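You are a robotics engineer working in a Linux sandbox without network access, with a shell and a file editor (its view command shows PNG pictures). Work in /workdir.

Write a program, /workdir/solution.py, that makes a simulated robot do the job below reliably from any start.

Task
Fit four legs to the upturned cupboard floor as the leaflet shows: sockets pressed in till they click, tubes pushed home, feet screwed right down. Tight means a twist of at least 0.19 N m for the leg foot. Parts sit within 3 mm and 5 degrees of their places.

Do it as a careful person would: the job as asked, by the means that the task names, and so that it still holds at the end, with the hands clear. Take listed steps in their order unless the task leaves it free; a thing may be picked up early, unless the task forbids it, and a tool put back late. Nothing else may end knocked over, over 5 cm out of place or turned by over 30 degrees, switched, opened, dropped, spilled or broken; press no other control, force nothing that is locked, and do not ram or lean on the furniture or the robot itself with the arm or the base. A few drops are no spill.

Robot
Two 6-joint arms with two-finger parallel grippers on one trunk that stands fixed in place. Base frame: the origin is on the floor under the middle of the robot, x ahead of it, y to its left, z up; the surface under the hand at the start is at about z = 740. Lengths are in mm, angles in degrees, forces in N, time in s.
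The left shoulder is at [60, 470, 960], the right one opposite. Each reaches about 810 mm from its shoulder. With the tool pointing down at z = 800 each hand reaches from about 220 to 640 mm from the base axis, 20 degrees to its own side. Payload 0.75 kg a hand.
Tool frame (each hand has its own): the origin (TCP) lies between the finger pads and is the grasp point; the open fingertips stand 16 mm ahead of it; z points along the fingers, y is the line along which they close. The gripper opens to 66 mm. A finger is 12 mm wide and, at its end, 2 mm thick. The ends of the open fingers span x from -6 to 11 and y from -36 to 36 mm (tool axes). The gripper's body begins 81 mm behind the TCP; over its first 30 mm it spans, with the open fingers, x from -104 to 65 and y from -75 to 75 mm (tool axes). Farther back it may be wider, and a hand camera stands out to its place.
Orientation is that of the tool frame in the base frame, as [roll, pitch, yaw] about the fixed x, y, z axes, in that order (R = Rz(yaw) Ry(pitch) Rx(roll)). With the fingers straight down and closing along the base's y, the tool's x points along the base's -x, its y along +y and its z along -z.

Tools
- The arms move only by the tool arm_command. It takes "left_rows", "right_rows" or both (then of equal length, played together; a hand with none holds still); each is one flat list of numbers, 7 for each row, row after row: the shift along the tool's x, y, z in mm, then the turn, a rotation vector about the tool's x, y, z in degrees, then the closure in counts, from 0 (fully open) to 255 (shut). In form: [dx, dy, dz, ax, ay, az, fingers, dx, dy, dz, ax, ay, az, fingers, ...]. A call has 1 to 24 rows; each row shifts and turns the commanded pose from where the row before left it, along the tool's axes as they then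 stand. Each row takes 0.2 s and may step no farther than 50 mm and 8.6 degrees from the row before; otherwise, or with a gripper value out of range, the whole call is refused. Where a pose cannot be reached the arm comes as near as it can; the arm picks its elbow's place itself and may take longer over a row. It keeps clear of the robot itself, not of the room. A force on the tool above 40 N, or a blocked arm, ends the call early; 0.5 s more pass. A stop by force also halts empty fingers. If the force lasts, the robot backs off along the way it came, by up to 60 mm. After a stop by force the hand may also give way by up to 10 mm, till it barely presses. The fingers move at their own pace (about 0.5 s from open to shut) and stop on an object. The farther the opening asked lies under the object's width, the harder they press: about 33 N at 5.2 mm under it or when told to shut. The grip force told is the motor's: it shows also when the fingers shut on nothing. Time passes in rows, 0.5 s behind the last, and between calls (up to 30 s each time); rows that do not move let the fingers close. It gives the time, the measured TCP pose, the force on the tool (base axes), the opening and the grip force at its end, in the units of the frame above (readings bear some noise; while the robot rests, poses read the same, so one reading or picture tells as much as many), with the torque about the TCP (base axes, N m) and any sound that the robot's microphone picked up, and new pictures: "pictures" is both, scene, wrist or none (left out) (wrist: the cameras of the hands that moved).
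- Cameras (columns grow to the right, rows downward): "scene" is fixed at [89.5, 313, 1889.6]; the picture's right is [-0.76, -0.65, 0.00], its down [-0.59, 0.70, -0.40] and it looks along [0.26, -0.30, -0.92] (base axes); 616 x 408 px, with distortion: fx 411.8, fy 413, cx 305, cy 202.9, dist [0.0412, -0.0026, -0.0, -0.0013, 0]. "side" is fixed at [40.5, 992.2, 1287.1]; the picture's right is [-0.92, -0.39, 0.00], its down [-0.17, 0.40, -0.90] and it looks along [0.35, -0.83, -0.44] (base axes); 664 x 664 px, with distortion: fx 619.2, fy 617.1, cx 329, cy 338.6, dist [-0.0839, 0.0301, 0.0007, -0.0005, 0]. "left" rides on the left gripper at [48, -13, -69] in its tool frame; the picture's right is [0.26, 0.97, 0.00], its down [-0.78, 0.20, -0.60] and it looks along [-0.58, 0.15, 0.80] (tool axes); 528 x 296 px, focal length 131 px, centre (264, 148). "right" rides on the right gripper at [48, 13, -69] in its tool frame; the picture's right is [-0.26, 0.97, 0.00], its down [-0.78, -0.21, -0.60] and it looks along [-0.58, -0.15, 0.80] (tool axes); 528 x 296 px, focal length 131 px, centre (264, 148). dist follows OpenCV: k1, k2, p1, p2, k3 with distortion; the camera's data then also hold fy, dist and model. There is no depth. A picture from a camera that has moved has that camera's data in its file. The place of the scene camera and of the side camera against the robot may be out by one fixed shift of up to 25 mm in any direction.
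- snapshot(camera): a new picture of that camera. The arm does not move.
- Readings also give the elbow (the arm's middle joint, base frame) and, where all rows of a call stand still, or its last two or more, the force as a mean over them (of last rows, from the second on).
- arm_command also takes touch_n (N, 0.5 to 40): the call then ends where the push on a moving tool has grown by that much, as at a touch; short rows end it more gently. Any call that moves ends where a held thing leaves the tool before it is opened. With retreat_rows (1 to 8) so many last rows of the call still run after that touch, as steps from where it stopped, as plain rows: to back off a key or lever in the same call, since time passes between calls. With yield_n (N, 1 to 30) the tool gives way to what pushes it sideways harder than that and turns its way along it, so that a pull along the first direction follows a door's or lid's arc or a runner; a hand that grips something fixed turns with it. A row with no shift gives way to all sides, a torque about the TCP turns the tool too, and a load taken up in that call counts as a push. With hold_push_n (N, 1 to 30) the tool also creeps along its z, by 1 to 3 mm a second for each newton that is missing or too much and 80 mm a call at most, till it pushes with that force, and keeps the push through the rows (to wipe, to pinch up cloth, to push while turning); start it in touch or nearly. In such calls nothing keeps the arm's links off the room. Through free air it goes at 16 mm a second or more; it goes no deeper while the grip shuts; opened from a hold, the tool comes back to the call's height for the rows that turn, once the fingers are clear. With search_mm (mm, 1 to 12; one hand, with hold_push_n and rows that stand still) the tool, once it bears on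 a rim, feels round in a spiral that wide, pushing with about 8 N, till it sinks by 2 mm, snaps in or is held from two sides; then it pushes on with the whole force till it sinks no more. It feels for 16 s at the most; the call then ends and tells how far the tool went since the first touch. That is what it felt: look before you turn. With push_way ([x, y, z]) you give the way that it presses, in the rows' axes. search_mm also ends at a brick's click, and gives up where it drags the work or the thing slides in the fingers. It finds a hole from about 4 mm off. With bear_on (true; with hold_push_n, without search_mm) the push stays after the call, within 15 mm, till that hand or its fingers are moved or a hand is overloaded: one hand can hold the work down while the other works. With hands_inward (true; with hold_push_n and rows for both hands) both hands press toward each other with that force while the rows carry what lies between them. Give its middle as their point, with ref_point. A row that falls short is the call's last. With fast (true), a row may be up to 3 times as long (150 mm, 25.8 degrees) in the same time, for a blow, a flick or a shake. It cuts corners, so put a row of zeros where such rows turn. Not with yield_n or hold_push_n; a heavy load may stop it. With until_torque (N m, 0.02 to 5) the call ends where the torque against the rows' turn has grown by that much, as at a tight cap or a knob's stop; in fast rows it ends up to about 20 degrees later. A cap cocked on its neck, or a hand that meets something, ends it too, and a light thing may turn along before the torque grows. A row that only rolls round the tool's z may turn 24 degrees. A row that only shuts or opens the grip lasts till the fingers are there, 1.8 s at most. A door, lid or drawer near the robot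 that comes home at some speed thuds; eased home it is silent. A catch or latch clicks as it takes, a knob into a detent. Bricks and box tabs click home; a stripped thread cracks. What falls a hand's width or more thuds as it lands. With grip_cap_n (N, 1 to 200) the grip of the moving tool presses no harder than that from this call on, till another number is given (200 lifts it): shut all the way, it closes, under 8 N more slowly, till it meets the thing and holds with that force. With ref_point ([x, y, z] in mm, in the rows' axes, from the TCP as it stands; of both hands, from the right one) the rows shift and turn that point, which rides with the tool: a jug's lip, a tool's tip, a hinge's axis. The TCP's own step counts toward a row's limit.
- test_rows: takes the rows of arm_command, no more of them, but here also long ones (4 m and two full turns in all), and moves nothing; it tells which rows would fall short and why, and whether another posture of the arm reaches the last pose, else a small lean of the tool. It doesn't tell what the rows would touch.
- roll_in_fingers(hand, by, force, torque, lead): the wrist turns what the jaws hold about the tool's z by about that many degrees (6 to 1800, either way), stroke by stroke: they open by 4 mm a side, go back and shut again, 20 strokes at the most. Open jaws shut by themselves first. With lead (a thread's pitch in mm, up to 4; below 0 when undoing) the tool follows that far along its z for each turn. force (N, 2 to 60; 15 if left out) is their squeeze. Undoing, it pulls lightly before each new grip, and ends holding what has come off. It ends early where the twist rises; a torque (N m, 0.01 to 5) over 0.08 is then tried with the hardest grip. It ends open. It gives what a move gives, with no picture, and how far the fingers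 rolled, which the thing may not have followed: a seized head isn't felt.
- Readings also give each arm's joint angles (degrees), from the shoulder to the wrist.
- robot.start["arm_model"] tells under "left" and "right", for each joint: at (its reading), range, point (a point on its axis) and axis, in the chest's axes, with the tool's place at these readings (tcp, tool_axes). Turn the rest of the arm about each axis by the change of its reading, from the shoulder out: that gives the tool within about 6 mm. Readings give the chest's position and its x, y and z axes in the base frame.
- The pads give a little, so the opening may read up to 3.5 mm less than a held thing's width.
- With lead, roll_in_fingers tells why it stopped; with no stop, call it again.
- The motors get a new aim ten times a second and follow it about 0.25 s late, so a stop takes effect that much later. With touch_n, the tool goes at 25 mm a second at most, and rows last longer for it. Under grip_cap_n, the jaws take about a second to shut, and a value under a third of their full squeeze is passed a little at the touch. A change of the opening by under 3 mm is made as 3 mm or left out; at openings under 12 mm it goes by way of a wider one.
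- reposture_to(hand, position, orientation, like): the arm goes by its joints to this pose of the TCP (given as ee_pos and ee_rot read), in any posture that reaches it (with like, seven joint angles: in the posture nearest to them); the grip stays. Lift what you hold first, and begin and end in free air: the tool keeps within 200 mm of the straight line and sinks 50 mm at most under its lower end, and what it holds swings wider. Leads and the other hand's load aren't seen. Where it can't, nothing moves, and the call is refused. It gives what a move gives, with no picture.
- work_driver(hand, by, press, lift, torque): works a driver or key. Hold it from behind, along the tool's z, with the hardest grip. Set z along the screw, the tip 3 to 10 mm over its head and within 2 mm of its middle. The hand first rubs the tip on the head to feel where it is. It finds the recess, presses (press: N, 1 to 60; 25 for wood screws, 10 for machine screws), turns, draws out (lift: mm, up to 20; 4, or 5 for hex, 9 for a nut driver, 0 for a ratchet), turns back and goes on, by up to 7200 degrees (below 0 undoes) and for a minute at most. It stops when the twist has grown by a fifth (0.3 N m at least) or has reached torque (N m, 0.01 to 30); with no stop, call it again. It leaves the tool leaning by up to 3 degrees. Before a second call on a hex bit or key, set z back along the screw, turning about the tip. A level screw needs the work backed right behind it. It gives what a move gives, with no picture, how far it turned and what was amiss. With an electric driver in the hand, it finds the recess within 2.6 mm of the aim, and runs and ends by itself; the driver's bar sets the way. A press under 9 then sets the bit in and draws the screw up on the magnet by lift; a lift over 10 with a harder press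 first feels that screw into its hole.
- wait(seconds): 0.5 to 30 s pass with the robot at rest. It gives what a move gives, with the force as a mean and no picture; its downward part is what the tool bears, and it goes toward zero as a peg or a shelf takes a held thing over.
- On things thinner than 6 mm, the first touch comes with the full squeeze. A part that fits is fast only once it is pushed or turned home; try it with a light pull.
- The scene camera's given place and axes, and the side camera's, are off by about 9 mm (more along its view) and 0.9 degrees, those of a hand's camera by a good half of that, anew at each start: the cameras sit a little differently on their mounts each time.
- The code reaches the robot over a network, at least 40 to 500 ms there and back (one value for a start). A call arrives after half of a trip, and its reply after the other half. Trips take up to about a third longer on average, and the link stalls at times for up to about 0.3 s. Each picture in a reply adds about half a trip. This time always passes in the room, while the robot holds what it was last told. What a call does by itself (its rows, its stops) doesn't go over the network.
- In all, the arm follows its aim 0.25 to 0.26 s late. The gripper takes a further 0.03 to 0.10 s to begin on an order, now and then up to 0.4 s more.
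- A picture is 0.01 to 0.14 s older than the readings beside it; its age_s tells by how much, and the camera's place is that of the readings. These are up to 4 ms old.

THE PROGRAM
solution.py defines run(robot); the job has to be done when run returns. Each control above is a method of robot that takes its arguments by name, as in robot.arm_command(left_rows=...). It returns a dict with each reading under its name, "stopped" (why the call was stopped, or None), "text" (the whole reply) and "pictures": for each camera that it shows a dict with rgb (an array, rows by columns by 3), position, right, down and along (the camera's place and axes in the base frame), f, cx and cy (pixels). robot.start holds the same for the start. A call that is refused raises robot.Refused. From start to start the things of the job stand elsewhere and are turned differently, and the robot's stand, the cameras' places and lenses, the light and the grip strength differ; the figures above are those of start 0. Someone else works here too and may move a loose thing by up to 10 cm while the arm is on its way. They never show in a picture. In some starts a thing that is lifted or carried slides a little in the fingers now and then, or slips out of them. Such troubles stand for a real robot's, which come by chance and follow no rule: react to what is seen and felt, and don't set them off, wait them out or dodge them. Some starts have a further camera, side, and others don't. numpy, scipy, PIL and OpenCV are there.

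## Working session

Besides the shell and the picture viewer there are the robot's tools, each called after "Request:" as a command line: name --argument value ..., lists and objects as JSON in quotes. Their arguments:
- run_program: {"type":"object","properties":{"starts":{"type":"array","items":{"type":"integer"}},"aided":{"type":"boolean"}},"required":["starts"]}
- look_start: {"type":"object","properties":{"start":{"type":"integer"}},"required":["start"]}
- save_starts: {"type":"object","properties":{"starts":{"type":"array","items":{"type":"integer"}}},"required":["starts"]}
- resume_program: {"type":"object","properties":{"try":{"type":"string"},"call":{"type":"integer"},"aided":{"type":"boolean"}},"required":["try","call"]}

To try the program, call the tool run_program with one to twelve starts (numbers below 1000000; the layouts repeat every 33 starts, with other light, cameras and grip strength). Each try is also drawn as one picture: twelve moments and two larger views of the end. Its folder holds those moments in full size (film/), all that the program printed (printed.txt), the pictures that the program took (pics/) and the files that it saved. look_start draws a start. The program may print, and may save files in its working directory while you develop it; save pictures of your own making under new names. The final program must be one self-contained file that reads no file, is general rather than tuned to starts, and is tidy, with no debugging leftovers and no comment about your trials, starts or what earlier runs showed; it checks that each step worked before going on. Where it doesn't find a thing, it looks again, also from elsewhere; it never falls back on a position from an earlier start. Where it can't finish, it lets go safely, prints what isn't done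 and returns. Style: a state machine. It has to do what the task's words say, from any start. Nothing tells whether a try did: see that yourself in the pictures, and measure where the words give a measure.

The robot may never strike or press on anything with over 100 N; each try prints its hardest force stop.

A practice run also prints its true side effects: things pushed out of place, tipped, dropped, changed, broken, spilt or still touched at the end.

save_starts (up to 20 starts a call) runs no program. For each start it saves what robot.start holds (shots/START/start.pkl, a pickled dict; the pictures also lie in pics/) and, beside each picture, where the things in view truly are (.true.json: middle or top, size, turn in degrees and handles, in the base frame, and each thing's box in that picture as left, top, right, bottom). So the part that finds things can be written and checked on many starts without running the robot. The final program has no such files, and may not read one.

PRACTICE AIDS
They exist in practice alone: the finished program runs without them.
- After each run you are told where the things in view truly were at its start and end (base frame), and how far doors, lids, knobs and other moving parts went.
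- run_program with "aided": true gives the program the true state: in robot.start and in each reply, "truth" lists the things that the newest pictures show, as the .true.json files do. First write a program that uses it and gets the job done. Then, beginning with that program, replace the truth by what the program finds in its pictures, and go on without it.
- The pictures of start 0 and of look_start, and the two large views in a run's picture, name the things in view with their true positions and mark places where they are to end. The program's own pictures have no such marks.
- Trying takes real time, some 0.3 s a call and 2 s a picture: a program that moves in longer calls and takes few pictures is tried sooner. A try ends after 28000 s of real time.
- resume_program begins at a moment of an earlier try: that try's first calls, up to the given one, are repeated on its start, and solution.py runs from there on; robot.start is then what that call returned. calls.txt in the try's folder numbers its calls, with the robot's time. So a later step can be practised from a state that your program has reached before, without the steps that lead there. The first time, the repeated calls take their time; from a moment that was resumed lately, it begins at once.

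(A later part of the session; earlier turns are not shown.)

```bash
cd /workdir && cat src/z_debug.py rv.py d1.py d2.py src/b_kinematics.py src/e_calibration.py
```

```text
# ======================= development hooks (never part of the final file) =======================
import copy, inspect, os, pickle, time, traceback
np.set_printoptions(precision=1, suppress=True, linewidth=220, floatmode='fixed')
class DEV:
    calls = 0; t = 0; log = None; looks = []; job = None; truth = None; stop = None; cpu = 0; halt_on_trouble = False; most = 99
def note(*a):
    print(*a, file=DEV.log, flush=True)
def _things(r):
    T = r.get('truth')
    return None if not T else T if isinstance(T, list) else T['things']
def _fmt(t): return '%s(%.0f,%.0f,%.1f t%d y%.0f)' % (t['name'].split()[-1][:4], *t['centre'][:2], np.mean(t['foot_top_z']) if t['tilt'] < 2 else t['centre'][2], t['tilt'], t['yaw'])
def _p(p): return '%s(%.1f,%.1f,%.1f t%.1f)' % (p.kind[:4], *p.centre, p.tilt)
class Spy:
    def __init__(s, robot): s._r = robot; s.start = robot.start; s.Refused = robot.Refused
    def __getattr__(s, name):
        f = getattr(s._r, name)
        def g(**k):
            r = f(**k); DEV.calls += 1; DEV.t = r.get('time', DEV.t); DEV.truth = _things(r) or DEV.truth; return r
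        return g
_read = Arm.read
def _dbg_read(self, r):
    _read(self, r)
    if not hasattr(self, 'aim') or DEV.log is None: return
    names = [f.function for f in inspect.stack(0)[1:9]]
    names = [n for n in names if n not in ('send', 'follow', 'step', 'run', '_dbg_step', 'wrapped', '_dbg_look', '<genexpr>', '<listcomp>', 'picture')][:2]
    T = self.tool
    note('%4d %6.1f %s %-26s P %6.1f %6.1f %5.1f z %5.1f %5.1f q6 %4.0f F %5.1f %5.1f %5.1f M %5.2f e %s g %.1f' % (DEV.calls, DEV.t, self.side[0], '<'.join(names)[:26], *T[:3, 3], *np.degrees(T[:2, 2]), self.q[5], *self.force, r[self.side + '_moment'][2], self.aim - self.q, self.opening), r.get('heard', ''), r.get('stopped') or '')
    if r.get('pictures') and _things(r):
        note('       TRUE', ' '.join(_fmt(t) for t in _things(r) if 'panel' in t['name'] or np.linalg.norm((np.array(t['centre']) - T[:3, 3] - 30 * T[:3, 2])[:2]) < 60))
Arm.read = _dbg_read
_look = Arm.look
def _dbg_look(self):
    v = _look(self); w = DEV.job.world
    DEV.looks.append(dict(call=DEV.calls, side=self.side, q=self.q.copy(), opening=self.opening, held=self.held and (self.held.kind, self.held.frame), truth=DEV.truth,
        cal=self.calibration.values.copy(), panel=w.panel.copy(), loose=[(p.kind, p.frame) for p in w.loose], legs=copy.deepcopy(w.legs), tag=inspect.stack(0)[1].function))
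    return v
Arm.look = _dbg_look
def _wrap(owner, name, show):
    f = getattr(owner, name) if owner else globals()[name]
    def wrapped(*a, **k):
        t0 = time.process_time(); r = f(*a, **k); note('       %s %.1fs' % (name, time.process_time() - t0), show(r, *a)); return r
    setattr(owner, name, wrapped) if owner else globals().__setitem__(name, wrapped)
_wrap(None, 'find_parts', lambda r, *a: ' '.join(_p(p) for p in r))
_wrap(None, 'calibrate', lambda r, *a: (r[0].values, r[1][:3, 3], round(yaw_of(r[1]), 2), r[2]))
_wrap(Skills, 'see_panel', lambda r, s, *a: None if r is None else (r[:3, 3], to_rotvec(r[:3, :3])))
_wrap(Skills, 'see_load', lambda r, s, arm, v: (arm.held.centre, np.degrees(arm.held.axis[:2]), _p(arm.load), 'share %.2f' % DEV.fit.share))
_wrap(Skills, 'stroke', lambda r, s, arm, *a: ('%.2f' % r, DEV.truth and arm.look() and ''))
_wrap(Skills, 'see_foot', lambda r, *a: (_p(r[0]), round(r[1], 1)))
_ap = align_part
def align_part(*a, **k):
    DEV.fit = f = _ap(*a, **k)
    if inspect.stack(0)[1].function in ('pick',): note('       align_part', _p(Part(a[1].kind, f.frame)), f.found, '%.2f' % f.share)
    return f
def _state_of(job):
    import io
    class P(pickle.Pickler):
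        def persistent_id(s, o): return 'robot' if isinstance(o, Spy) else o.__name__ if isinstance(o, type) and o.__name__ in globals() and o.__module__ == Job.__module__ else None
    b = io.BytesIO(); P(b).dump(job); return b.getvalue()
def _job_from(data, robot):
    import io
    class U(pickle.Unpickler):
        def persistent_load(s, i): return robot if i == 'robot' else globals()[i]
    return U(io.BytesIO(data)).load()
_step = Job.step
def _dbg_step(self, state):
    if state.name == 'RECOVER' and len(self.troubles) > DEV.most: return State.DONE
    DEV.states.append((DEV.calls, state.name, _state_of(self))); n = len(self.troubles)
    g = self.grasp
    note('=== %s call %d t %.0f' % (state.name, DEV.calls, DEV.t), ('%s %s pitch %d open %d -> %s' % (g.arm.side, _p(g.part), g.pitch, g.opening, _p(self.target) if self.target else 'hole %s' % self.hole)) if state.name == 'PICK' else (self.panel_goal[:2, 3], self.world.panel[:2, 3]) if state.name == 'SLIDE' else '')
    nxt = _step(self, state)
    if len(self.troubles) > n:
        note('!!! TROUBLE', self.troubles[-1]); print('t%d #%d %s: %s' % (DEV.t, DEV.calls, state.name, str(self.troubles[-1])[:90]))
        if DEV.halt_on_trouble: return State.DONE
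    if DEV.stop and DEV.stop(self, nxt): return State.DONE
    return nxt
Job.step = _dbg_step
def dev_run(robot, body=None):
    DEV.log = open('log.txt', 'w'); DEV.states = []; robot = Spy(robot); state = State.PREPARE
    try:
        if robot.start['time'] > 0:
            src, call = RESUME[:2]
            for c, name, data in pickle.load(open('/workdir/runs/%s/dev.pkl' % src, 'rb'))['states']:
                if c == call and name != 'START' and (len(RESUME) < 3 or name == RESUME[2]): job, state = _job_from(data, robot), State[name]
            DEV.calls = call; DEV.t = robot.start['time']
        else: job = Job(robot)
        DEV.job = job; DEV.states.append((DEV.calls, 'START', _state_of(job)))
        body(job, state) if body else job.run(state)
        print('end t%d calls %d legs %s' % (DEV.t, DEV.calls, [len(l) for l in job.world.legs] if job.world else None))
    except Exception:
        note(traceback.format_exc()); print(traceback.format_exc()[-500:])
    finally:
        pickle.dump(dict(states=DEV.states, looks=DEV.looks), open('dev.pkl', 'wb'))
def run(robot): dev_run(robot)
"""Offline access to the looks of a dev run."""
from t1 import *
import lib, json, glob, io, sys
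from PIL import Image
def job_from(data):
    class U(pickle.Unpickler):
        def persistent_load(s, i): return None if i == 'robot' else getattr(lib, i)
        def find_class(s, m, n): return getattr(lib, n) if hasattr(lib, n) and not m.startswith(('numpy','collections','builtins')) else super().find_class(m, n)
    return U(io.BytesIO(data)).load()
class Run:
    def __init__(s, name):
        s.dir = glob.glob('/workdir/runs/%s' % name)[0]; d = pickle.load(open(s.dir + '/dev.pkl', 'rb')); s.states, s.looks = d['states'], d['looks']
        files = sorted([f for f in glob.glob(s.dir + '/pics/*.png') if f.endswith(('left.png', 'right.png'))], key=lambda f: int(f.split('/')[-1].split('_')[0]))
        for l, f in zip(s.looks[::-1], files[::-1]): l['file'] = f
        s.last = job_from(s.states[-1][2])
    def job(s, call): return job_from([d for c, n, d in s.states if c <= call][-1])
    def look(s, call):
        l = min(s.looks, key=lambda l: abs(l['call'] - call)); job = s.job(l['call'] - 1)
        arm = [a for a in job.arms if a.side == l['side']][0]
        p = json.load(open(l['file'][:-3] + 'json')); p['rgb'] = np.array(Image.open(l['file']).convert('RGB'))
        arm.q, arm.opening = l['q'], l['opening']; arm.held = l['held'] and Part(*l['held'])
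        if 'cal' in l: arm.calibration = arm.calibration.varied(l['cal'])
        w = job.world; w.panel = l['panel']; w.loose = [Part(*x) for x in l['loose']]; w.legs = l['legs']
        v = View(p, arm.calibration.camera(arm.q)); v.block_hand(arm.tool, arm.opening, 1.5); v.info = l
        return job, arm, v
def outline(im, v, things, col, sc):
    for t in things:
        m = v.mask(t.solids()); c, _ = cv2.findContours(cv2.resize(m, None, fx=sc, fy=sc, interpolation=0), cv2.RETR_EXTERNAL, cv2.CHAIN_APPROX_NONE); cv2.drawContours(im, c, -1, col, 1)
    return im
def show(run, calls, sc=1.5, cols=2, marks=True):
    ims = []
    for c in calls:
        job, arm, v = run.look(c); w = job.world
        busy = v.blocked | v.mask(outline_of(w.parts() + ([arm.load] if arm.held else [])), grow=3)
        im = draw(v, panel_edges(v, w.panel, busy) if marks else None, sc)
        if marks: outline(im, v, w.parts(), (0, 255, 255), sc); outline(im, v, [arm.load] if arm.held else [], (255, 0, 255), sc)
        cv2.putText(im, '%d %s' % (v.info['call'], v.info['tag']), (5, 20), 0, .6, (0, 0, 255), 2); ims.append(im)
    cv2.imwrite('/workdir/v/a.png', mont(ims, cols))
if __name__ == '__main__':
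    show(Run(sys.argv[1] + '*' if '_' not in sys.argv[1] else sys.argv[1].replace('_', '_start')), [int(a) for a in sys.argv[2:]])
DEV.most = 5
RESUME=('025_start9',114)
def body(job,state):
    try: job.skills.pick(job.grasp)
    except Trouble as t: print(t)
    arm=job.grasp.arm
    arm.look(); arm.advance(UP*30,8); arm.look(); print(arm.opening)
def run(robot): dev_run(robot,body)


# ---------------------------------------------------------------------------------------------
# Arm kinematics and the shape of the hand
# ---------------------------------------------------------------------------------------------

UPPER_ARM, FOREARM, WRIST_TO_TCP = 305.85, 300.0, 199.72
ELBOW_OFFSET = 11.27
FULL_OPENING = 66.0
FINGERTIP_Z = 15.5


def forward(shoulder, q):
    """The tool's pose at these joint angles."""
    plane = rot_z(q[0])
    forearm = plane @ rot_y(q[1] + q[2])
    tool = forearm @ rot_z(q[3]) @ rot_y(q[4]) @ rot_z(q[5])
    elbow = shoulder + plane @ rot_y(q[1] + ELBOW_OFFSET)[:, 2] * UPPER_ARM
    return pose(tool, elbow + forearm[:, 2] * FOREARM + tool[:, 2] * WRIST_TO_TCP)


def backward(shoulder, tool):
    """The joint angles for a tool pose, elbow up; a pose out of reach gives a straight arm."""
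    wrist = tool[:3, 3] - tool[:3, 2] * WRIST_TO_TCP - shoulder
    swing = np.degrees(np.arctan2(wrist[1], wrist[0]))
    cosine = (wrist @ wrist - UPPER_ARM ** 2 - FOREARM ** 2) / (2 * UPPER_ARM * FOREARM)
    bend = np.arccos(np.clip(cosine, -1, 1))
    lift = np.degrees(np.arctan2(np.hypot(wrist[0], wrist[1]), wrist[2])
                      - np.arctan2(FOREARM * np.sin(bend), UPPER_ARM + FOREARM * np.cos(bend)))
    bend = np.degrees(bend)
    rest = (rot_z(swing) @ rot_y(lift + bend)).T @ tool[:3, :3]
    hand = np.degrees([np.arctan2(rest[1, 2], rest[0, 2]), np.arccos(np.clip(rest[2, 2], -1, 1)),
                       np.arctan2(rest[2, 1], -rest[2, 0])])
    return np.array([swing, lift - ELBOW_OFFSET, bend + ELBOW_OFFSET, *hand])


def joint_torques(shoulder, q, force):
    """The joint torques (N m) with which the tool exerts a force."""
    here = forward(shoulder, q)[:3, 3]
    moved = np.array([forward(shoulder, q + step)[:3, 3] for step in np.eye(6) * 0.01])
    return (moved - here) @ force / np.radians(0.01) / 1000


def tool_down(azimuth, lean=0.0):
    """Fingers down, tips leaning towards the azimuth, the camera on the other side."""
    return rot_z(azimuth) @ rot_y(180.0 - lean)


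def finger_corners(opening, side, margin=0.0):
    """The corners of one finger in the tool's frame."""
    inner = opening / 2 - margin
    corners = []
    for z, x_low, x_high, thickness in ((FINGERTIP_Z + margin, -5, 6, 3), (-62, -27, 29, 27)):
        for x in (x_low - margin, x_high + margin):
            corners += [(x, side * y, z) for y in (inner, inner + thickness + 2 * margin)]
    return np.array(corners, float)


RAIL = box_corners((-40, -76, -110), (30, 76, -76))


# ---------------------------------------------------------------------------------------------
# Calibration of an arm and its camera
# ---------------------------------------------------------------------------------------------

class Calibration:
    """Joint offsets, the shoulder's shift and the camera's seat, which the readings do not tell."""

    SPREAD = np.array([1, 1, 1, 3, 3, 3, 5, 5, 3, 0.6, 0.6, 0.6, 6, 6, 6], float)

    def __init__(self, shoulder, mount, values=None):
        self.given_shoulder, self.given_mount = shoulder, mount
        self.values = np.zeros(15) if values is None else values
        self.offsets = self.values[:6]
        self.shoulder = shoulder + self.values[6:9]
        self.mount = pose(from_rotvec(self.values[9:12]) @ mount[:3, :3], mount[:3, 3] + self.values[12:])

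    def tool(self, q):
        return forward(self.shoulder, q + self.offsets)

    def joints(self, tool):
        return backward(self.shoulder, tool) - self.offsets

    def camera(self, q):
        return self.tool(q) @ self.mount

    def varied(self, values):
        return Calibration(self.given_shoulder, self.given_mount, values)


def fit_calibration(calibration, sightings, panel, panel_spread):
    """The calibration and panel pose that explain sightings (joints, camera pose, Fit) of the panel."""
    play = np.diag([0.15, 0.15, 0.15, 0.6, 0.6, 0.6]) ** 2
    weights = [np.linalg.cholesky(np.linalg.inv(np.linalg.inv(fit.information + 1e-3 * np.eye(6)) + play)).T
               for _, _, fit in sightings]
    spread = np.r_[Calibration.SPREAD, panel_spread]

    def unpack(x):
        return calibration.varied(x[:15]), panel @ flat_pose(x[15], x[16], 0.0, x[17])

    def mismatches(x):
        model, frame = unpack(x)
        rows = []
        for (q, camera, fit), weight in zip(sightings, weights):
            motion = camera @ inverse(model.camera(q)) @ frame @ inverse(fit.frame)
            pivot = np.array([*camera[:2, 3], BOARD_Z])
            turn = np.degrees(cv2.Rodrigues(motion[:3, :3])[0].ravel())
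            rows.append(weight @ np.r_[turn, transform(motion, pivot) - pivot])
        return np.array(rows)

    x, trust = np.r_[calibration.values, 0, 0, 0], np.ones(len(sightings))
    for _ in range(5):
        x = least_squares(lambda v: np.r_[(mismatches(v) * trust[:, None]).ravel(), v / spread], x, max_nfev=3).x
        sizes = np.linalg.norm(mismatches(x), axis=1)
        trust = 1 / np.sqrt(1 + (sizes / 3) ** 4)
    return (*unpack(x), int(np.sum(sizes < 5)))


def calibrate(calibration, shots, panel, panel_spread):
    """Calibrates an arm from shots (joints, picture) of the panel; also tells how many agree."""
    agreeing = 0
    for rough in (True, False, False):
        sightings = []
        for q, picture in shots:
            view = View(picture, calibration.camera(q))
            view.block_hand(calibration.tool(q), FULL_OPENING, 5.0 if rough else 1.5)
            fit = align_panel(view, panel, 40) if rough else align_panel(view, panel, 0, tight=0.2)
            if fit.found > 50 and fit.share > 0.5:
                sightings.append((q, view.camera, fit))
        if len(sightings) < 4:
            return calibration, panel, 0
        calibration, panel, agreeing = fit_calibration(calibration, sightings, panel, panel_spread)
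    return calibration, panel, agreeing
```

```bash
cd /workdir && cat src/f_survey.py; grep -n "===\|!!!" runs/028_start0/log.txt | cut -c1-170
```

```text
# ---------------------------------------------------------------------------------------------
# Mapping the table
# ---------------------------------------------------------------------------------------------

RACK_HALF = np.array([165.0, 27.0])
TABLE_TRIM = 10.0
LEAFLET_HALF_WIDTH, LEAFLET_LENGTH, LEAFLET_LEAN = 210.0, 328.0, 36.0


def find_panel(view):
    """The panel's Fit in a fixed camera's picture; the camera's own error is still in it."""
    rough = search_panel(view, flat_pose(450, 0, BOARD_Z, 0), 300, 30)
    return align([view], lambda v, frame: panel_edges(v, frame, v.blocked), rough, rough[:3, 3],
                 (1, 1, 5, 20, 20, 15), (4, 3, 2, 2))


def levelled(frame):
    return flat_pose(frame[0, 3], frame[1, 3], BOARD_Z, yaw_of(frame))


def coolness(view, panel):
    """How much bluer than the table top around the panel each pixel is."""
    warmth = view.log[..., 0] - view.log[..., 2]
    grid = level_grid(shifted(panel, UP * (TABLE_Z - BOARD_Z)), (-130, 130), (-560, 560), 10.0)
    beside = np.abs(transform(inverse(panel), grid)[..., 1]) > 350
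    return np.nanmedian(view.from_above(warmth, grid)[beside]) - warmth


def find_table(view, panel):
    """The corners of the table top: from the panel outwards, where its colour first changes."""
    def extent(frame):
        grid = level_grid(frame, (0, 900), (-250, 250), 4.0)
        colours = np.ma.masked_invalid(np.stack([view.from_above(view.log[..., k], grid) for k in range(3)], -1))
        profile = np.ma.median(colours, axis=1).filled(-9.0)
        steps = np.abs(profile[3:] - profile[:-3]).max(1)
        first = np.argmax(np.r_[steps, 1.0] > 0.15)
        return 4.0 * (first + np.argmax(np.r_[steps, 1.0][first:first + 4]) + 1.5)

    top = shifted(panel, UP * (TABLE_Z - BOARD_Z))
    left, right = (side * (380 + extent(top @ flat_pose(90, side * 380, 0, side * 90))) for side in (1, -1))
    front = -110 - max(extent(top @ flat_pose(-110, y, 0, 180)) for y in (right + 180, 0, left - 180))
    back = 250 + max(extent(top @ flat_pose(250, y, 0, 0)) for y in (right + 180, left - 180))
    return transform(top, [(front, right, 0), (back, right, 0), (back, left, 0), (front, left, 0)])


def find_racks(view, world):
    """The two wooden strips that hold parts."""
    def template(x, y):
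        def within(margin):
            return (np.abs(x) < RACK_HALF[0] + margin) & (np.abs(y) < RACK_HALF[1] + margin)
        return [1.0 * within(0) - 1.0 * (within(15) & ~within(0))]

    grid = level_grid(shifted(world.panel, UP * (RACK_Z - BOARD_Z)), (-300, 400), (-600, 600), 3.0)
    wood = np.clip((view.from_above(coolness(view, world.panel), grid) + 0.15) / -0.1, -1, 1)
    red = view.from_above(view.log[..., 0], grid)
    wood[(red < np.nanpercentile(red, 70) - 0.6) | (world.inside_table(grid) < 5)] = 0
    racks = []
    for _ in range(2):
        for block in [board_of(world.panel), lip_of(world.panel)] + racks:
            wood[block.lies_under(grid, 8)] = -1
        score, middle, angle = best_match([wood], grid, template, (-4, -2, 0, 2, 4))
        if score > 6000:
            frame = pose(world.panel[:3, :3] @ rot_z(angle), middle)
            racks.append(Box(frame, (*-RACK_HALF, TABLE_Z - RACK_Z), (*RACK_HALF, 0.0)))
    return racks


def find_leaflets(view, world):
    """The leaflet, a white sheet that leans back on its stand; a list of one or none."""
    white = np.clip((coolness(view, world.panel) - 0.05) / 0.04, -1, 1)
    across, up = np.meshgrid(np.arange(-232.5, 233, 15), np.arange(-22.5, 200, 15))
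    depth = np.minimum(LEAFLET_HALF_WIDTH - np.abs(across), up)
    sheet, inside = np.stack([np.zeros_like(up), across, up], -1)[depth < 25], depth[depth < 25] > 0
    weights = np.where(inside, 1 / inside.sum(), -1 / (~inside).sum())
    feet = level_grid(shifted(world.panel, UP * (TABLE_Z - BOARD_Z)), (140, 400), (-400, 400), 10.0).reshape(-1, 3)
    best = (0.4, None)
    for yaw in np.arange(-24, 25, 3) + yaw_of(world.panel):
        rotation = rot_z(yaw) @ rot_y(LEAFLET_LEAN)
        scores = view.sample(white, view.project(feet[:, None] + sheet @ rotation.T), 0.0) @ weights
        if scores.max() > best[0]:
            best = (scores.max(), pose(rotation, feet[np.argmax(scores)]))
    if best[1] is None:
        return []
    return [Box(best[1], (0.0, -LEAFLET_HALF_WIDTH, 0.0), (10.0, LEAFLET_HALF_WIDTH, LEAFLET_LENGTH))]


def map_table(view, panel):
    world = World(panel, find_table(view, panel))
    world.racks = find_racks(view, world)
    world.leaflets = find_leaflets(view, world)
    return world


# ---------------------------------------------------------------------------------------------
# Finding loose parts
# ---------------------------------------------------------------------------------------------

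# The ways in which a part can rest: kind, tilt, number of directions tried, and how readily it is believed.
RESTING = [("socket", 0, 1, 1.0), ("socket", 30, 8, 0.96), ("socket", 111, 8, 0.88), ("socket", 180, 1, 0.9),
           ("tube", 0, 1, 1.0), ("tube", 90, 24, 0.9), ("tube", 180, 1, 0.9),
           ("foot", 0, 1, 1.0), ("foot", 78, 8, 0.9), ("foot", 180, 1, 0.9)]
NEARBY = level_grid(pose(), (-45, 46), (-45, 46), 1.5).reshape(-1, 3)


def darkness(view, plain):
    """How much darker each pixel is than the smooth brightness of the plain surfaces."""
    y, x = (np.indices(view.size) - view.centre[::-1, None, None]) / view.size[1]
    basis = np.stack([np.ones_like(x), x, y, x * x + y * y, (x * x + y * y) ** 2], -1)
    terms, red = basis[plain][::7], view.log[..., 0][plain][::7]
    bright = red >= np.percentile(red, 35)
    for _ in range(5):
        weights = np.linalg.solve(terms[bright].T @ terms[bright] + np.diag([0, 1, 1, 0.03, 0.03]),
                                  terms[bright].T @ red[bright])
        bright = red - terms @ weights > -0.15
    return basis @ weights - view.log[..., 0]


def visible(view, part):
    """The share of a part that is in the picture and not behind the hand."""
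    return np.mean(view.sample(view.blocked, view.project(part.points()), 1.0) == 0)


class Sight:
    """How much each pixel of a view speaks for (+) or against (-) a loose part; 0 where it cannot tell."""

    def __init__(self, view, world):
        self.view, self.world = view, world
        board, lip = board_of(world.panel), lip_of(world.panel)
        wood = view.mask(outline_of([board] + world.racks)) > 0
        top = (view.mask([world.table] + board.solids()) > 0) & (view.mask(outline_of(world.leaflets)) == 0)
        self.telling = (view.blocked | view.mask(outline_of([lip] + world.fitted()), grow=2)) == 0
        self.dark, self.evidence = np.zeros(view.size), np.zeros(view.size, np.float32)
        bare = top & self.telling & ~wood
        if bare.sum() < 300:
            self.telling[:] = False
            return
        self.dark = darkness(view, top & self.telling)
        warmth = view.log[..., 0] - view.log[..., 2]
        cool = np.median(warmth[bare & (self.dark <= np.median(self.dark[bare]) + 0.1)]) - warmth
        evidence = np.clip((self.dark + 2 * np.clip(cool, -0.4, 0.2) - np.where(wood, 0.2, 0.4)) / 0.2, -1.5, 1)
        self.evidence[self.telling] = np.where(top, evidence, np.minimum(evidence, 0.2) / 2)[self.telling]

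    def sharpness(self, points):
        """Pixels per mm at these points; 0 where they are not seen."""
        seen = self.view.sample(self.telling.astype(np.uint8), self.view.project(points), 0.0)
        return seen * self.view.focal[0] / np.linalg.norm(points - self.view.eye, axis=-1)

    def silhouette(self, part):
        floor = self.world.floor(part.centre)
        return self.view.mask([np.maximum(solid, (-np.inf, -np.inf, floor)) for solid in part.solids()])

    def pixel_area(self, point):
        local = self.view.local((*point[:2], LIP_Z))
        return max(local[2], 1.0) ** 3 / np.linalg.norm(local) / self.view.focal[0] ** 2

    def score(self, part, seed):
        """The area (mm^2) that the part explains, less if it has the wrong look."""
        return cv2.sumElems(self.evidence * self.silhouette(part))[0] * self.pixel_area(seed) * self.likeness(part)

    def likeness(self, part):
        """A weight that is lower where grey looks black, or a flat end hollow, or the other way round."""
        facing = part.axis @ unit(self.view.eye - part.centre)
        end = UP * SHAPES[part.kind][-1, 2] * np.sign(facing) * (1.0 if abs(facing) > 0.6 else 0.3)
        disc = np.vstack([CIRCLE[::3] * radius for radius in (3, 6, 9, 12)])
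        shades = self.view.from_above(self.dark, transform(part.frame, disc + end))
        if not np.isfinite(shades).all():
            return 0.9
        light, middle, deep = np.percentile(shades, (10, 50, 95))
        if part.kind == "tube":
            return np.interp(middle, (0.65, 1.0), (1.0, 0.7))
        weight = np.interp(middle, (0.5, 0.8), (0.7, 1.0))
        if abs(facing) < 0.6:
            return weight * 0.95
        hollow = np.interp(deep - light, (0.08, 0.2), (0.0, 1.0))
        opening_seen = (facing > 0) == (part.kind == "socket")
        return weight * (0.85 + 0.15 * (hollow if opening_seen else 1 - hollow))

    def gains(self, part, offsets):
        """The evidence that the part would cover if it were shifted by each of the offsets."""
        mask = self.silhouette(part)
        x, y, width, height = cv2.boundingRect(mask)
        if not width:
            return 0.0
        shifts = np.clip(self.view.project(part.centre + offsets) - self.view.project(part.centre), -60, 60)
        pad = int(np.abs(shifts).max()) + 2
        window = np.pad(self.evidence, pad)[y:y + height + 2 * pad, x:x + width + 2 * pad]
        match = cv2.matchTemplate(window, mask[y:y + height, x:x + width].astype(np.float32), cv2.TM_CCORR)
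        return self.view.sample(match, shifts + pad) * self.pixel_area(part.centre)

    def erase(self, part):
        np.minimum(self.evidence, 0, out=self.evidence, where=self.view.mask(part.solids(), grow=1) > 0)


def guesses_at(world, seed):
    """Parts in all resting poses at the seed, each with the belief that it gets."""
    floor = world.floor(seed)
    for kind, tilt, count, belief in RESTING:
        sunk = floor == RACK_Z and tilt == 0 and kind != "foot"
        for direction in np.arange(count) * 360 / count:
            yield resting(kind, tilt, direction, np.array([*seed[:2], TABLE_Z if sunk else floor])), belief
    for part in world.loose:
        if np.linalg.norm((part.centre - seed)[:2]) < 45:
            yield part, 1.0


def explain(sights, world, seed):
    """The part that best explains the patch at the seed, and the area that it explains."""
    def slide(part, distance):
        offsets = NEARBY[np.linalg.norm(NEARBY, axis=1) <= distance]
        gains = sum(sight.gains(part, offsets) for sight in sights) - np.linalg.norm(offsets, axis=1)
        return Part(part.kind, shifted(part.frame, offsets[np.argmax(gains)]))

    def score(part):
        return np.mean([sight.score(part, seed) for sight in sights])

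    guesses = [(slide(part, 45 if part.kind == "tube" else 20), belief) for part, belief in guesses_at(world, seed)]
    guesses.sort(key=lambda guess: -guess[1] * score(guess[0]))
    results = []
    for part, belief in guesses[:6]:
        tilt = 8.0 if 10 < part.tilt < 170 else 2.0
        fit = align_part([sight.view for sight in sights], slide(part, 10), outline_of([lip_of(world.panel)]),
                         (tilt, tilt, tilt, 5, 5, 2), (5, 4, 3, 2), floor=world.floor(part.centre))
        part = Part(part.kind, fit.frame)
        results.append((part, belief * (0.7 + 0.3 * fit.share) * score(part)))
    return max(results, key=lambda result: result[1])


def find_parts(views, world, middle, radius):
    """Explains the dark patches within a radius by loose parts, the plainest patch first."""
    sights = [Sight(view, world) for view in views]
    grid = level_grid(pose(None, (*middle[:2], LIP_Z - 5)), (-radius, radius), (-radius, radius), 4.0)
    untried = (np.linalg.norm((grid - middle)[..., :2], axis=-1) < radius) & (world.inside_table(grid) > -25)
    points = grid[untried]
    pixels, weights = [s.view.project(points) for s in sights], np.array([s.sharpness(points) ** 2 for s in sights])
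    found, level, inside = [], np.zeros(untried.shape), untried.copy()
    while len(found) < 16:
        layers = [sight.view.sample(sight.evidence, at, 0.0) for sight, at in zip(sights, pixels)]
        level[inside] = np.clip(np.sum(weights * layers, 0) / (weights.sum(0) + 1e-3), -0.3, 1)
        strength = np.where(untried, cv2.GaussianBlur(level, (0, 0), 2.2), 0)
        if strength.max() < 0.35:
            break
        seed = grid[np.unravel_index(np.argmax(strength), strength.shape)]
        untried &= np.linalg.norm(grid - seed, axis=-1) > 15
        around = seed + np.vstack([CIRCLE[::4] * 35, CIRCLE[::4] * 20 + UP * 60])
        sharpness = [np.mean(values) * np.mean(values > 0) ** 3 for values in (s.sharpness(around) for s in sights)]
        part, area = explain([sights[k] for k in np.argsort(sharpness)[-3:] if sharpness[k] >= 0.5 * max(sharpness)], world, seed)
        if area > 600 and all(other.distance(part.centre) > 8 for other in found):
            found.append(part)
            for sight in sights:
                sight.erase(part)
    return found


def update_parts(views, world, middle, radius):
    """Replaces what is known of the loose parts within a radius by what the views show plainly."""
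    def seen(part):
        return max(visible(view, part) for view in views)

    found = [part for part in find_parts(views, world, middle, radius + 25) if seen(part) > 0.7]
    world.loose = found + [part for part in world.loose
                           if (np.linalg.norm((part.centre - middle)[:2]) > radius or seen(part) < 0.8)
                           and all(other.distance(part.centre) > 8 for other in found)]
1:=== PREPARE call 0 t 0 
75:=== SURVEY call 51 t 99 
131:=== CHOOSE call 88 t 164 
132:=== SLIDE call 88 t 164 (array([370.0,  72.1]), array([460.0,  71.9]))
158:=== CHOOSE call 109 t 216 
159:=== SLIDE call 109 t 216 (array([370.0,  72.1]), array([402.8,  72.6]))
181:=== CHOOSE call 125 t 250 
182:=== SLIDE call 125 t 250 (array([370.0,  72.1]), array([402.8,  73.3]))
203:=== CHOOSE call 140 t 281 
204:=== SLIDE call 140 t 281 (array([370.0,  72.1]), array([401.7,  73.5]))
224:=== CHOOSE call 155 t 313 
225:=== SLIDE call 155 t 313 (array([370.0,  72.1]), array([401.9,  74.7]))
245:=== CHOOSE call 170 t 344 
246:=== SLIDE call 170 t 344 (array([370.0,  72.1]), array([401.7,  77.7]))
266:=== CHOOSE call 185 t 374 
267:=== SLIDE call 185 t 374 (array([370.0,  72.1]), array([402.1,  77.7]))
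289:=== CHOOSE call 202 t 410 
290:=== SLIDE call 202 t 410 (array([370.0,  72.1]), array([402.1,  79.5]))
310:=== CHOOSE call 217 t 441 
311:=== SLIDE call 217 t 441 (array([370.0,  72.1]), array([401.7,  79.0]))
332:=== CHOOSE call 233 t 474 
333:=== SLIDE call 233 t 474 (array([370.0,  72.1]), array([402.0,  79.1]))
355:!!! TROUBLE the panel does not slide
356:=== RECOVER call 249 t 507 
374:=== CHOOSE call 260 t 520 
375:=== SLIDE call 260 t 520 (array([370.0,  72.1]), array([424.3,  79.2]))
397:=== CHOOSE call 277 t 554 
398:=== SLIDE call 277 t 554 (array([370.0,  72.1]), array([402.3,  79.7]))
419:=== CHOOSE call 293 t 587 
420:=== SLIDE call 293 t 587 (array([370.0,  72.1]), array([403.4,  91.6]))
441:!!! TROUBLE the panel does not slide
442:=== RECOVER call 309 t 620 
460:=== CHOOSE call 320 t 634 
461:=== SLIDE call 320 t 634 (array([370.0,  72.1]), array([408.3,  75.9]))
482:!!! TROUBLE the panel does not slide
483:=== RECOVER call 336 t 665 
501:=== CHOOSE call 347 t 678 
502:=== SLIDE call 347 t 678 (array([370.0,  72.1]), array([415.7,  80.8]))
523:!!! TROUBLE the panel does not slide
524:=== RECOVER call 363 t 710 
542:=== CHOOSE call 374 t 724 
543:=== SLIDE call 374 t 724 (array([370.0,  72.1]), array([407.4,  89.2]))
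565:!!! TROUBLE the panel does not slide
566:=== RECOVER call 391 t 757 
584:=== CHOOSE call 402 t 770 
585:=== SLIDE call 402 t 770 (array([370.0,  72.1]), array([407.7,  80.0]))
607:!!! TROUBLE the panel does not slide
```

```bash
cd /workdir && sed -n 132,204p runs/028_start0/log.txt | cut -c1-200
```

```text
=== SLIDE call 88 t 164 (array([370.0,  72.1]), array([460.0,  71.9]))
  89  173.9 r travel<park                P   75.3 -217.1 1060.1 z  -1.6  -1.8 q6    0 F   0.5   5.4   2.5 M -0.05 e [ 0.0 -1.0 -0.2  0.1  0.4 -0.5] g 66.0  
  90  174.8 r anchor<park                P   74.9 -218.4 1061.0 z  -1.6  -1.8 q6    0 F  -0.5   5.6   2.3 M -0.05 e [-0.0 -0.8 -0.3  0.1  0.2 -0.5] g 66.0  
  91  177.9 l travel<go                  P  429.2   75.3 988.0 z  -0.2   0.3 q6   -1 F -11.4  13.3  -4.4 M -0.10 e [-0.1 -0.3 -1.5 -0.1  0.1 -0.4] g 66.0  
  92  178.8 l look<look_at               P  429.3   75.2 988.0 z  -0.2   0.3 q6   -1 F -10.0  11.1  -3.9 M -0.06 e [-0.1 -0.3 -1.4 -0.1  0.1 -0.4] g 66.0  
       TRUE pane(460,59,758.0 t0 y-90)
       see_panel 0.0s (array([464.6,  72.7, 757.3]), array([0.1, 0.0, 0.3]))
  93  180.1 l rest<open                  P  429.3   75.1 988.0 z  -0.2   0.3 q6   -1 F  -9.2  10.1  -3.7 M -0.06 e [-0.1 -0.3 -1.3 -0.1  0.1 -0.3] g 66.0  
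  94  182.0 l travel<go                  P  461.7   61.1 816.5 z   0.4  -0.3 q6   -1 F   1.8  -1.4   2.8 M -0.06 e [ 0.2  0.7 -2.4 -0.1  0.9 -0.2] g 66.0  
  95  184.7 l hook<settle                P  465.3   60.8 775.8 z  -0.4   0.3 q6   -1 F   2.3  -2.4   2.8 M -0.02 e [ 0.3 -0.1 -0.9  0.1  0.4  0.2] g 66.0  
  96  187.4 l hook<settle                P  464.2   64.2 776.8 z  -0.7   0.7 q6   -1 F -11.9  11.7   2.2 M  0.07 e [ 0.1 -0.7 -0.7  0.1 -0.3  0.1] g 66.0  
  97  189.9 l hook<settle                P  466.1   58.9 781.1 z   0.4  -0.3 q6   -1 F   5.0  -6.7   1.4 M  0.01 e [ 0.1 -0.9 -0.4  0.0  0.2  0.1] g 66.0  
  98  191.8 l advance<slide_panel        P  466.0   59.0 772.8 z   0.3  -0.3 q6   -1 F  -5.5   6.2   4.9 M -0.02 e [ 0.1 -0.7 -0.3  0.0 -0.3  0.0] g 66.0  
  99  194.0 l press<slide_panel          P  466.1   58.9 772.5 z   0.2  -0.4 q6   -1 F   3.9  -3.8  17.1 M -0.11 e [0.1 1.2 0.7 0.3 0.2 0.0] g 65.9  
 100  195.7 l press<slide_panel          P  466.1   58.9 772.4 z   0.1  -0.5 q6   -1 F   3.7  -3.6  20.1 M -0.06 e [0.0 1.6 0.9 0.4 0.2 0.1] g 65.9  
 101  200.8 l drag<slide_panel           P  393.8   66.1 772.9 z  -0.1  -0.4 q6   -7 F  14.3  -7.5  13.1 M  0.03 e [-4.0 -1.0  4.4 -0.6 -0.8 -1.4] g 65.6  
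 102  202.5 l drag<slide_panel           P  378.2   64.4 772.8 z  -0.2  -0.3 q6   -9 F  13.3  -6.8  12.8 M  0.03 e [-2.5  0.4  1.5 -0.7  0.4 -0.2] g 66.0  
 103  204.4 l advance<slide_panel        P  377.7   64.0 773.0 z  -0.3  -0.1 q6   -9 F   6.4   7.8  20.5 M -0.11 e [-3.5  1.5  0.5 -0.6  0.2 -0.7] g 64.8  
 104  206.1 l advance<slide_panel        P  377.2   64.2 773.1 z  -0.3  -0.0 q6  -10 F   7.2   8.1  21.5 M -0.14 e [-4.4  1.7  0.2 -0.7  0.6 -0.7] g 64.6  
 105  207.8 l advance<slide_panel        P  376.6   64.0 773.5 z  -0.2   0.4 q6  -11 F   5.4  12.8  20.2 M -0.07 e [-5.0  1.8  0.1 -1.2  0.4 -0.6] g 64.3  
 106  210.9 l relax<slide_panel          P  374.0   62.2 773.3 z  -0.5   0.6 q6  -11 F   2.0  -3.1  -1.3 M  0.09 e [ 0.1 -1.7 -0.5  0.1 -0.2 -0.1] g 66.0  
 107  213.2 l advance<slide_panel        P  375.2   62.0 814.6 z  -0.3   0.5 q6  -11 F   0.9  -1.3  -4.4 M  0.01 e [ 0.1 -2.1 -0.9 -0.0  0.0 -0.0] g 66.0  
 108  214.9 l travel<go                  P  342.4   74.6 975.1 z  -0.9   1.2 q6   -2 F   1.7  -2.0  -3.7 M  0.08 e [-0.4 -2.2 -0.7  0.0  0.1  0.4] g 66.0  
 109  215.8 l look<look_at               P  342.4   74.5 975.5 z  -0.9   1.2 q6   -2 F   1.7  -2.1  -3.6 M  0.08 e [-0.4 -2.1 -0.8  0.0  0.2  0.4] g 66.0  
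       TRUE pane(452,61,758.0 t0 y-90)
       see_panel 0.1s (array([402.8,  72.6, 758.1]), array([0.3, 0.1, 0.3]))
=== CHOOSE call 109 t 216 
=== SLIDE call 109 t 216 (array([370.0,  72.1]), array([402.8,  72.6]))
 110  217.5 l travel<go                  P  372.8   74.9 989.4 z  -0.2   0.3 q6   -1 F  -8.2  10.5  -3.7 M  0.07 e [-0.2 -0.7 -0.3  0.0 -0.5  0.2] g 66.0  
 111  218.4 l look<look_at               P  372.8   74.8 989.5 z  -0.2   0.3 q6   -1 F  -8.5  10.0  -3.9 M  0.11 e [-0.2 -0.8 -0.3  0.0 -0.6  0.2] g 66.0  
       TRUE pane(452,61,758.0 t0 y-90)
       see_panel 0.1s None
       see_panel 0.0s (array([455.6,  73.5, 758.1]), array([ 0.3, -0.1,  0.4]))
 112  219.8 l rest<open                  P  372.9   74.7 989.6 z  -0.2   0.2 q6   -1 F  -7.7   9.1  -3.1 M  0.09 e [-0.2 -0.7 -0.3  0.0 -0.4  0.2] g 66.0  
 113  221.8 l travel<go                  P  455.1   64.5 810.1 z  -0.3   0.2 q6   -1 F -11.4  12.1   1.0 M  0.07 e [-0.2 -0.6 -1.1  0.1  0.2 -0.2] g 66.0  
 114  224.5 l hook<settle                P  455.7   58.6 781.5 z  -0.0  -0.1 q6   -1 F   0.0  -1.0   2.9 M  0.08 e [ 0.2 -0.8  0.3  0.2 -0.5  0.1] g 66.0  
 115  226.6 l advance<slide_panel        P  456.5   58.5 772.6 z   0.0  -0.4 q6   -1 F   5.2  -5.3   8.4 M -0.02 e [ 0.1 -0.4  0.1  0.4 -0.4 -0.3] g 66.0  
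 116  228.9 l press<slide_panel          P  456.6   58.5 772.5 z   0.1  -0.5 q6   -1 F   0.5  -1.8  17.7 M  0.08 e [ 0.2  0.9  1.0  0.3 -0.3  0.1] g 66.0  
 117  230.6 l press<slide_panel          P  456.6   58.5 772.5 z   0.2  -0.6 q6   -1 F   5.0  -7.3  18.5 M  0.15 e [ 0.2  1.3  0.9  0.3 -0.1  0.0] g 66.0  
 118  236.1 l drag<slide_panel           P  379.6   65.5 772.7 z  -0.0  -0.4 q6   -8 F  13.5  -6.0  16.2 M  0.00 e [-2.8  0.7  1.8 -0.6  0.2 -0.5] g 66.0  
 119  237.9 l advance<slide_panel        P  378.9   65.3 772.9 z  -0.4  -0.1 q6   -9 F   2.6  11.6  24.4 M -0.13 e [-4.1  1.7  0.9 -0.4 -0.1 -0.8] g 64.6  
 120  239.6 l advance<slide_panel        P  378.5   65.2 773.2 z  -0.2   0.3 q6  -10 F   5.7  12.6  25.3 M -0.20 e [-5.2  2.0  0.5 -1.0 -0.1 -1.0] g 64.1  
 121  241.3 l advance<slide_panel        P  377.8   65.0 773.5 z  -0.1   0.8 q6  -11 F   4.3  20.7  26.5 M -0.25 e [-6.2  2.1  0.2 -1.4 -0.3 -1.1] g 63.7  
 122  244.6 l relax<slide_panel          P  377.8   64.4 773.3 z   0.0   0.8 q6  -11 F   1.4  -1.2  -0.7 M -0.01 e [-0.0 -1.5 -0.1 -0.0 -0.2 -0.2] g 66.0  
 123  246.9 l advance<slide_panel        P  377.4   66.4 810.2 z  -0.2   1.3 q6  -11 F   0.3   1.1  -5.7 M -0.06 e [-0.1 -2.3 -0.8 -0.1 -0.1 -0.1] g 66.0  
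 124  248.6 l travel<go                  P  343.5   76.8 974.3 z  -0.8   1.2 q6   -1 F   0.8  -1.5  -3.4 M  0.13 e [-0.6 -1.8 -1.4 -0.1  0.6  0.1] g 66.0  
 125  249.5 l look<look_at               P  343.5   76.7 974.7 z  -0.7   1.2 q6   -1 F   1.1  -1.6  -4.3 M  0.07 e [-0.6 -1.8 -1.4 -0.1  0.6  0.1] g 66.0  
       TRUE pane(449,61,758.0 t0 y-90)
       see_panel 0.1s (array([402.8,  73.3, 758.2]), array([0.2, 0.1, 0.3]))
=== CHOOSE call 125 t 250 
=== SLIDE call 125 t 250 (array([370.0,  72.1]), array([402.8,  73.3]))
 126  251.1 l travel<go                  P  373.0   76.8 984.8 z  -0.4   0.4 q6   -1 F  -8.8  10.6  -3.3 M -0.03 e [-0.3 -0.7 -1.3  0.1  0.2 -0.2] g 66.0  
 127  252.0 l look<look_at               P  373.1   76.7 984.9 z  -0.4   0.4 q6   -1 F  -7.9  10.5  -3.9 M -0.01 e [-0.3 -0.7 -1.2  0.1  0.1 -0.2] g 66.0  
       TRUE pane(449,61,758.0 t0 y-90)
       see_panel 0.1s None
       see_panel 0.0s (array([453.1,  74.0, 757.7]), array([0.2, 0.1, 0.4]))
 128  253.4 l rest<open                  P  373.2   76.6 985.0 z  -0.4   0.3 q6   -1 F  -7.6  10.0  -3.4 M  0.01 e [-0.3 -0.7 -1.2  0.1  0.2 -0.2] g 66.0  
 129  255.2 l travel<go                  P  453.3   63.7 809.8 z  -0.4   0.3 q6   -1 F -11.3  11.6   1.9 M -0.01 e [-0.2 -1.2 -0.1  0.1 -0.4 -0.2] g 66.0  
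 130  257.5 l hook<settle                P  452.8   61.1 780.8 z   0.2  -0.3 q6   -1 F   0.0   0.4   2.8 M  0.09 e [ 0.1 -0.7 -0.3  0.2  0.1  0.1] g 66.0  
 131  259.4 l advance<slide_panel        P  452.9   61.4 772.4 z   0.2  -0.4 q6   -1 F  -1.0   1.1   5.6 M  0.04 e [ 0.0 -0.3 -0.5  0.3  0.0 -0.0] g 66.0  
 132  261.7 l press<slide_panel          P  452.9   61.3 772.3 z   0.1  -0.5 q6   -1 F   0.3  -0.6  18.6 M -0.11 e [0.1 1.3 0.8 0.4 0.1 0.1] g 65.9  
 133  267.2 l drag<slide_panel           P  380.6   68.2 772.7 z  -0.1  -0.4 q6   -8 F  14.2  -4.9  15.0 M  0.14 e [-3.1  0.7  1.6 -0.6  0.6 -0.0] g 65.2  
 134  269.1 l advance<slide_panel        P  379.1   67.9 772.9 z  -0.1  -0.3 q6   -9 F  13.8   0.7  15.2 M  0.02 e [-4.5  0.8  1.3 -0.6  0.6 -0.3] g 64.6  
 135  271.2 l advance<slide_panel        P  378.6   67.6 773.5 z  -0.0   0.5 q6  -11 F   7.6  14.1  22.1 M  0.04 e [-5.7  1.8  0.7 -1.2  0.2 -0.4] g 64.0  
 136  272.9 l advance<slide_panel        P  365.8   57.1 773.4 z  -0.2   0.6 q6  -12 F   8.4  11.5  23.6 M -0.02 e [-5.2  1.7  0.9 -1.1 -0.2 -0.4] g 64.2  
 137  275.9 l relax<slide_panel          P  362.3   55.1 773.2 z  -0.5   0.9 q6  -12 F  -1.9   2.4   0.2 M  0.09 e [ 0.2 -1.4 -0.5  0.2 -0.2  0.1] g 66.0  
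 138  278.2 l advance<slide_panel        P  362.9   55.9 811.2 z  -0.7   1.3 q6  -12 F   1.0   0.1  -4.9 M  0.01 e [ 0.1 -2.4 -0.6  0.1 -0.3  0.1] g 66.0  
 139  279.9 l travel<go                  P  338.2   75.6 974.6 z  -1.1   1.3 q6   -2 F   0.0   0.1  -4.0 M  0.08 e [-0.1 -1.6 -1.7  0.2  0.4  0.4] g 66.0  
 140  280.8 l look<look_at               P  338.2   75.5 975.0 z  -1.1   1.3 q6   -2 F   0.3  -0.1  -4.7 M  0.10 e [-0.1 -1.6 -1.7  0.2  0.3  0.4] g 66.0  
       TRUE pane(441,63,758.0 t0 y-90)
       see_panel 0.2s (array([401.7,  73.5, 758.1]), array([0.7, 0.1, 0.2]))
=== CHOOSE call 140 t 281 
=== SLIDE call 140 t 281 (array([370.0,  72.1]), array([401.7,  73.5]))
```

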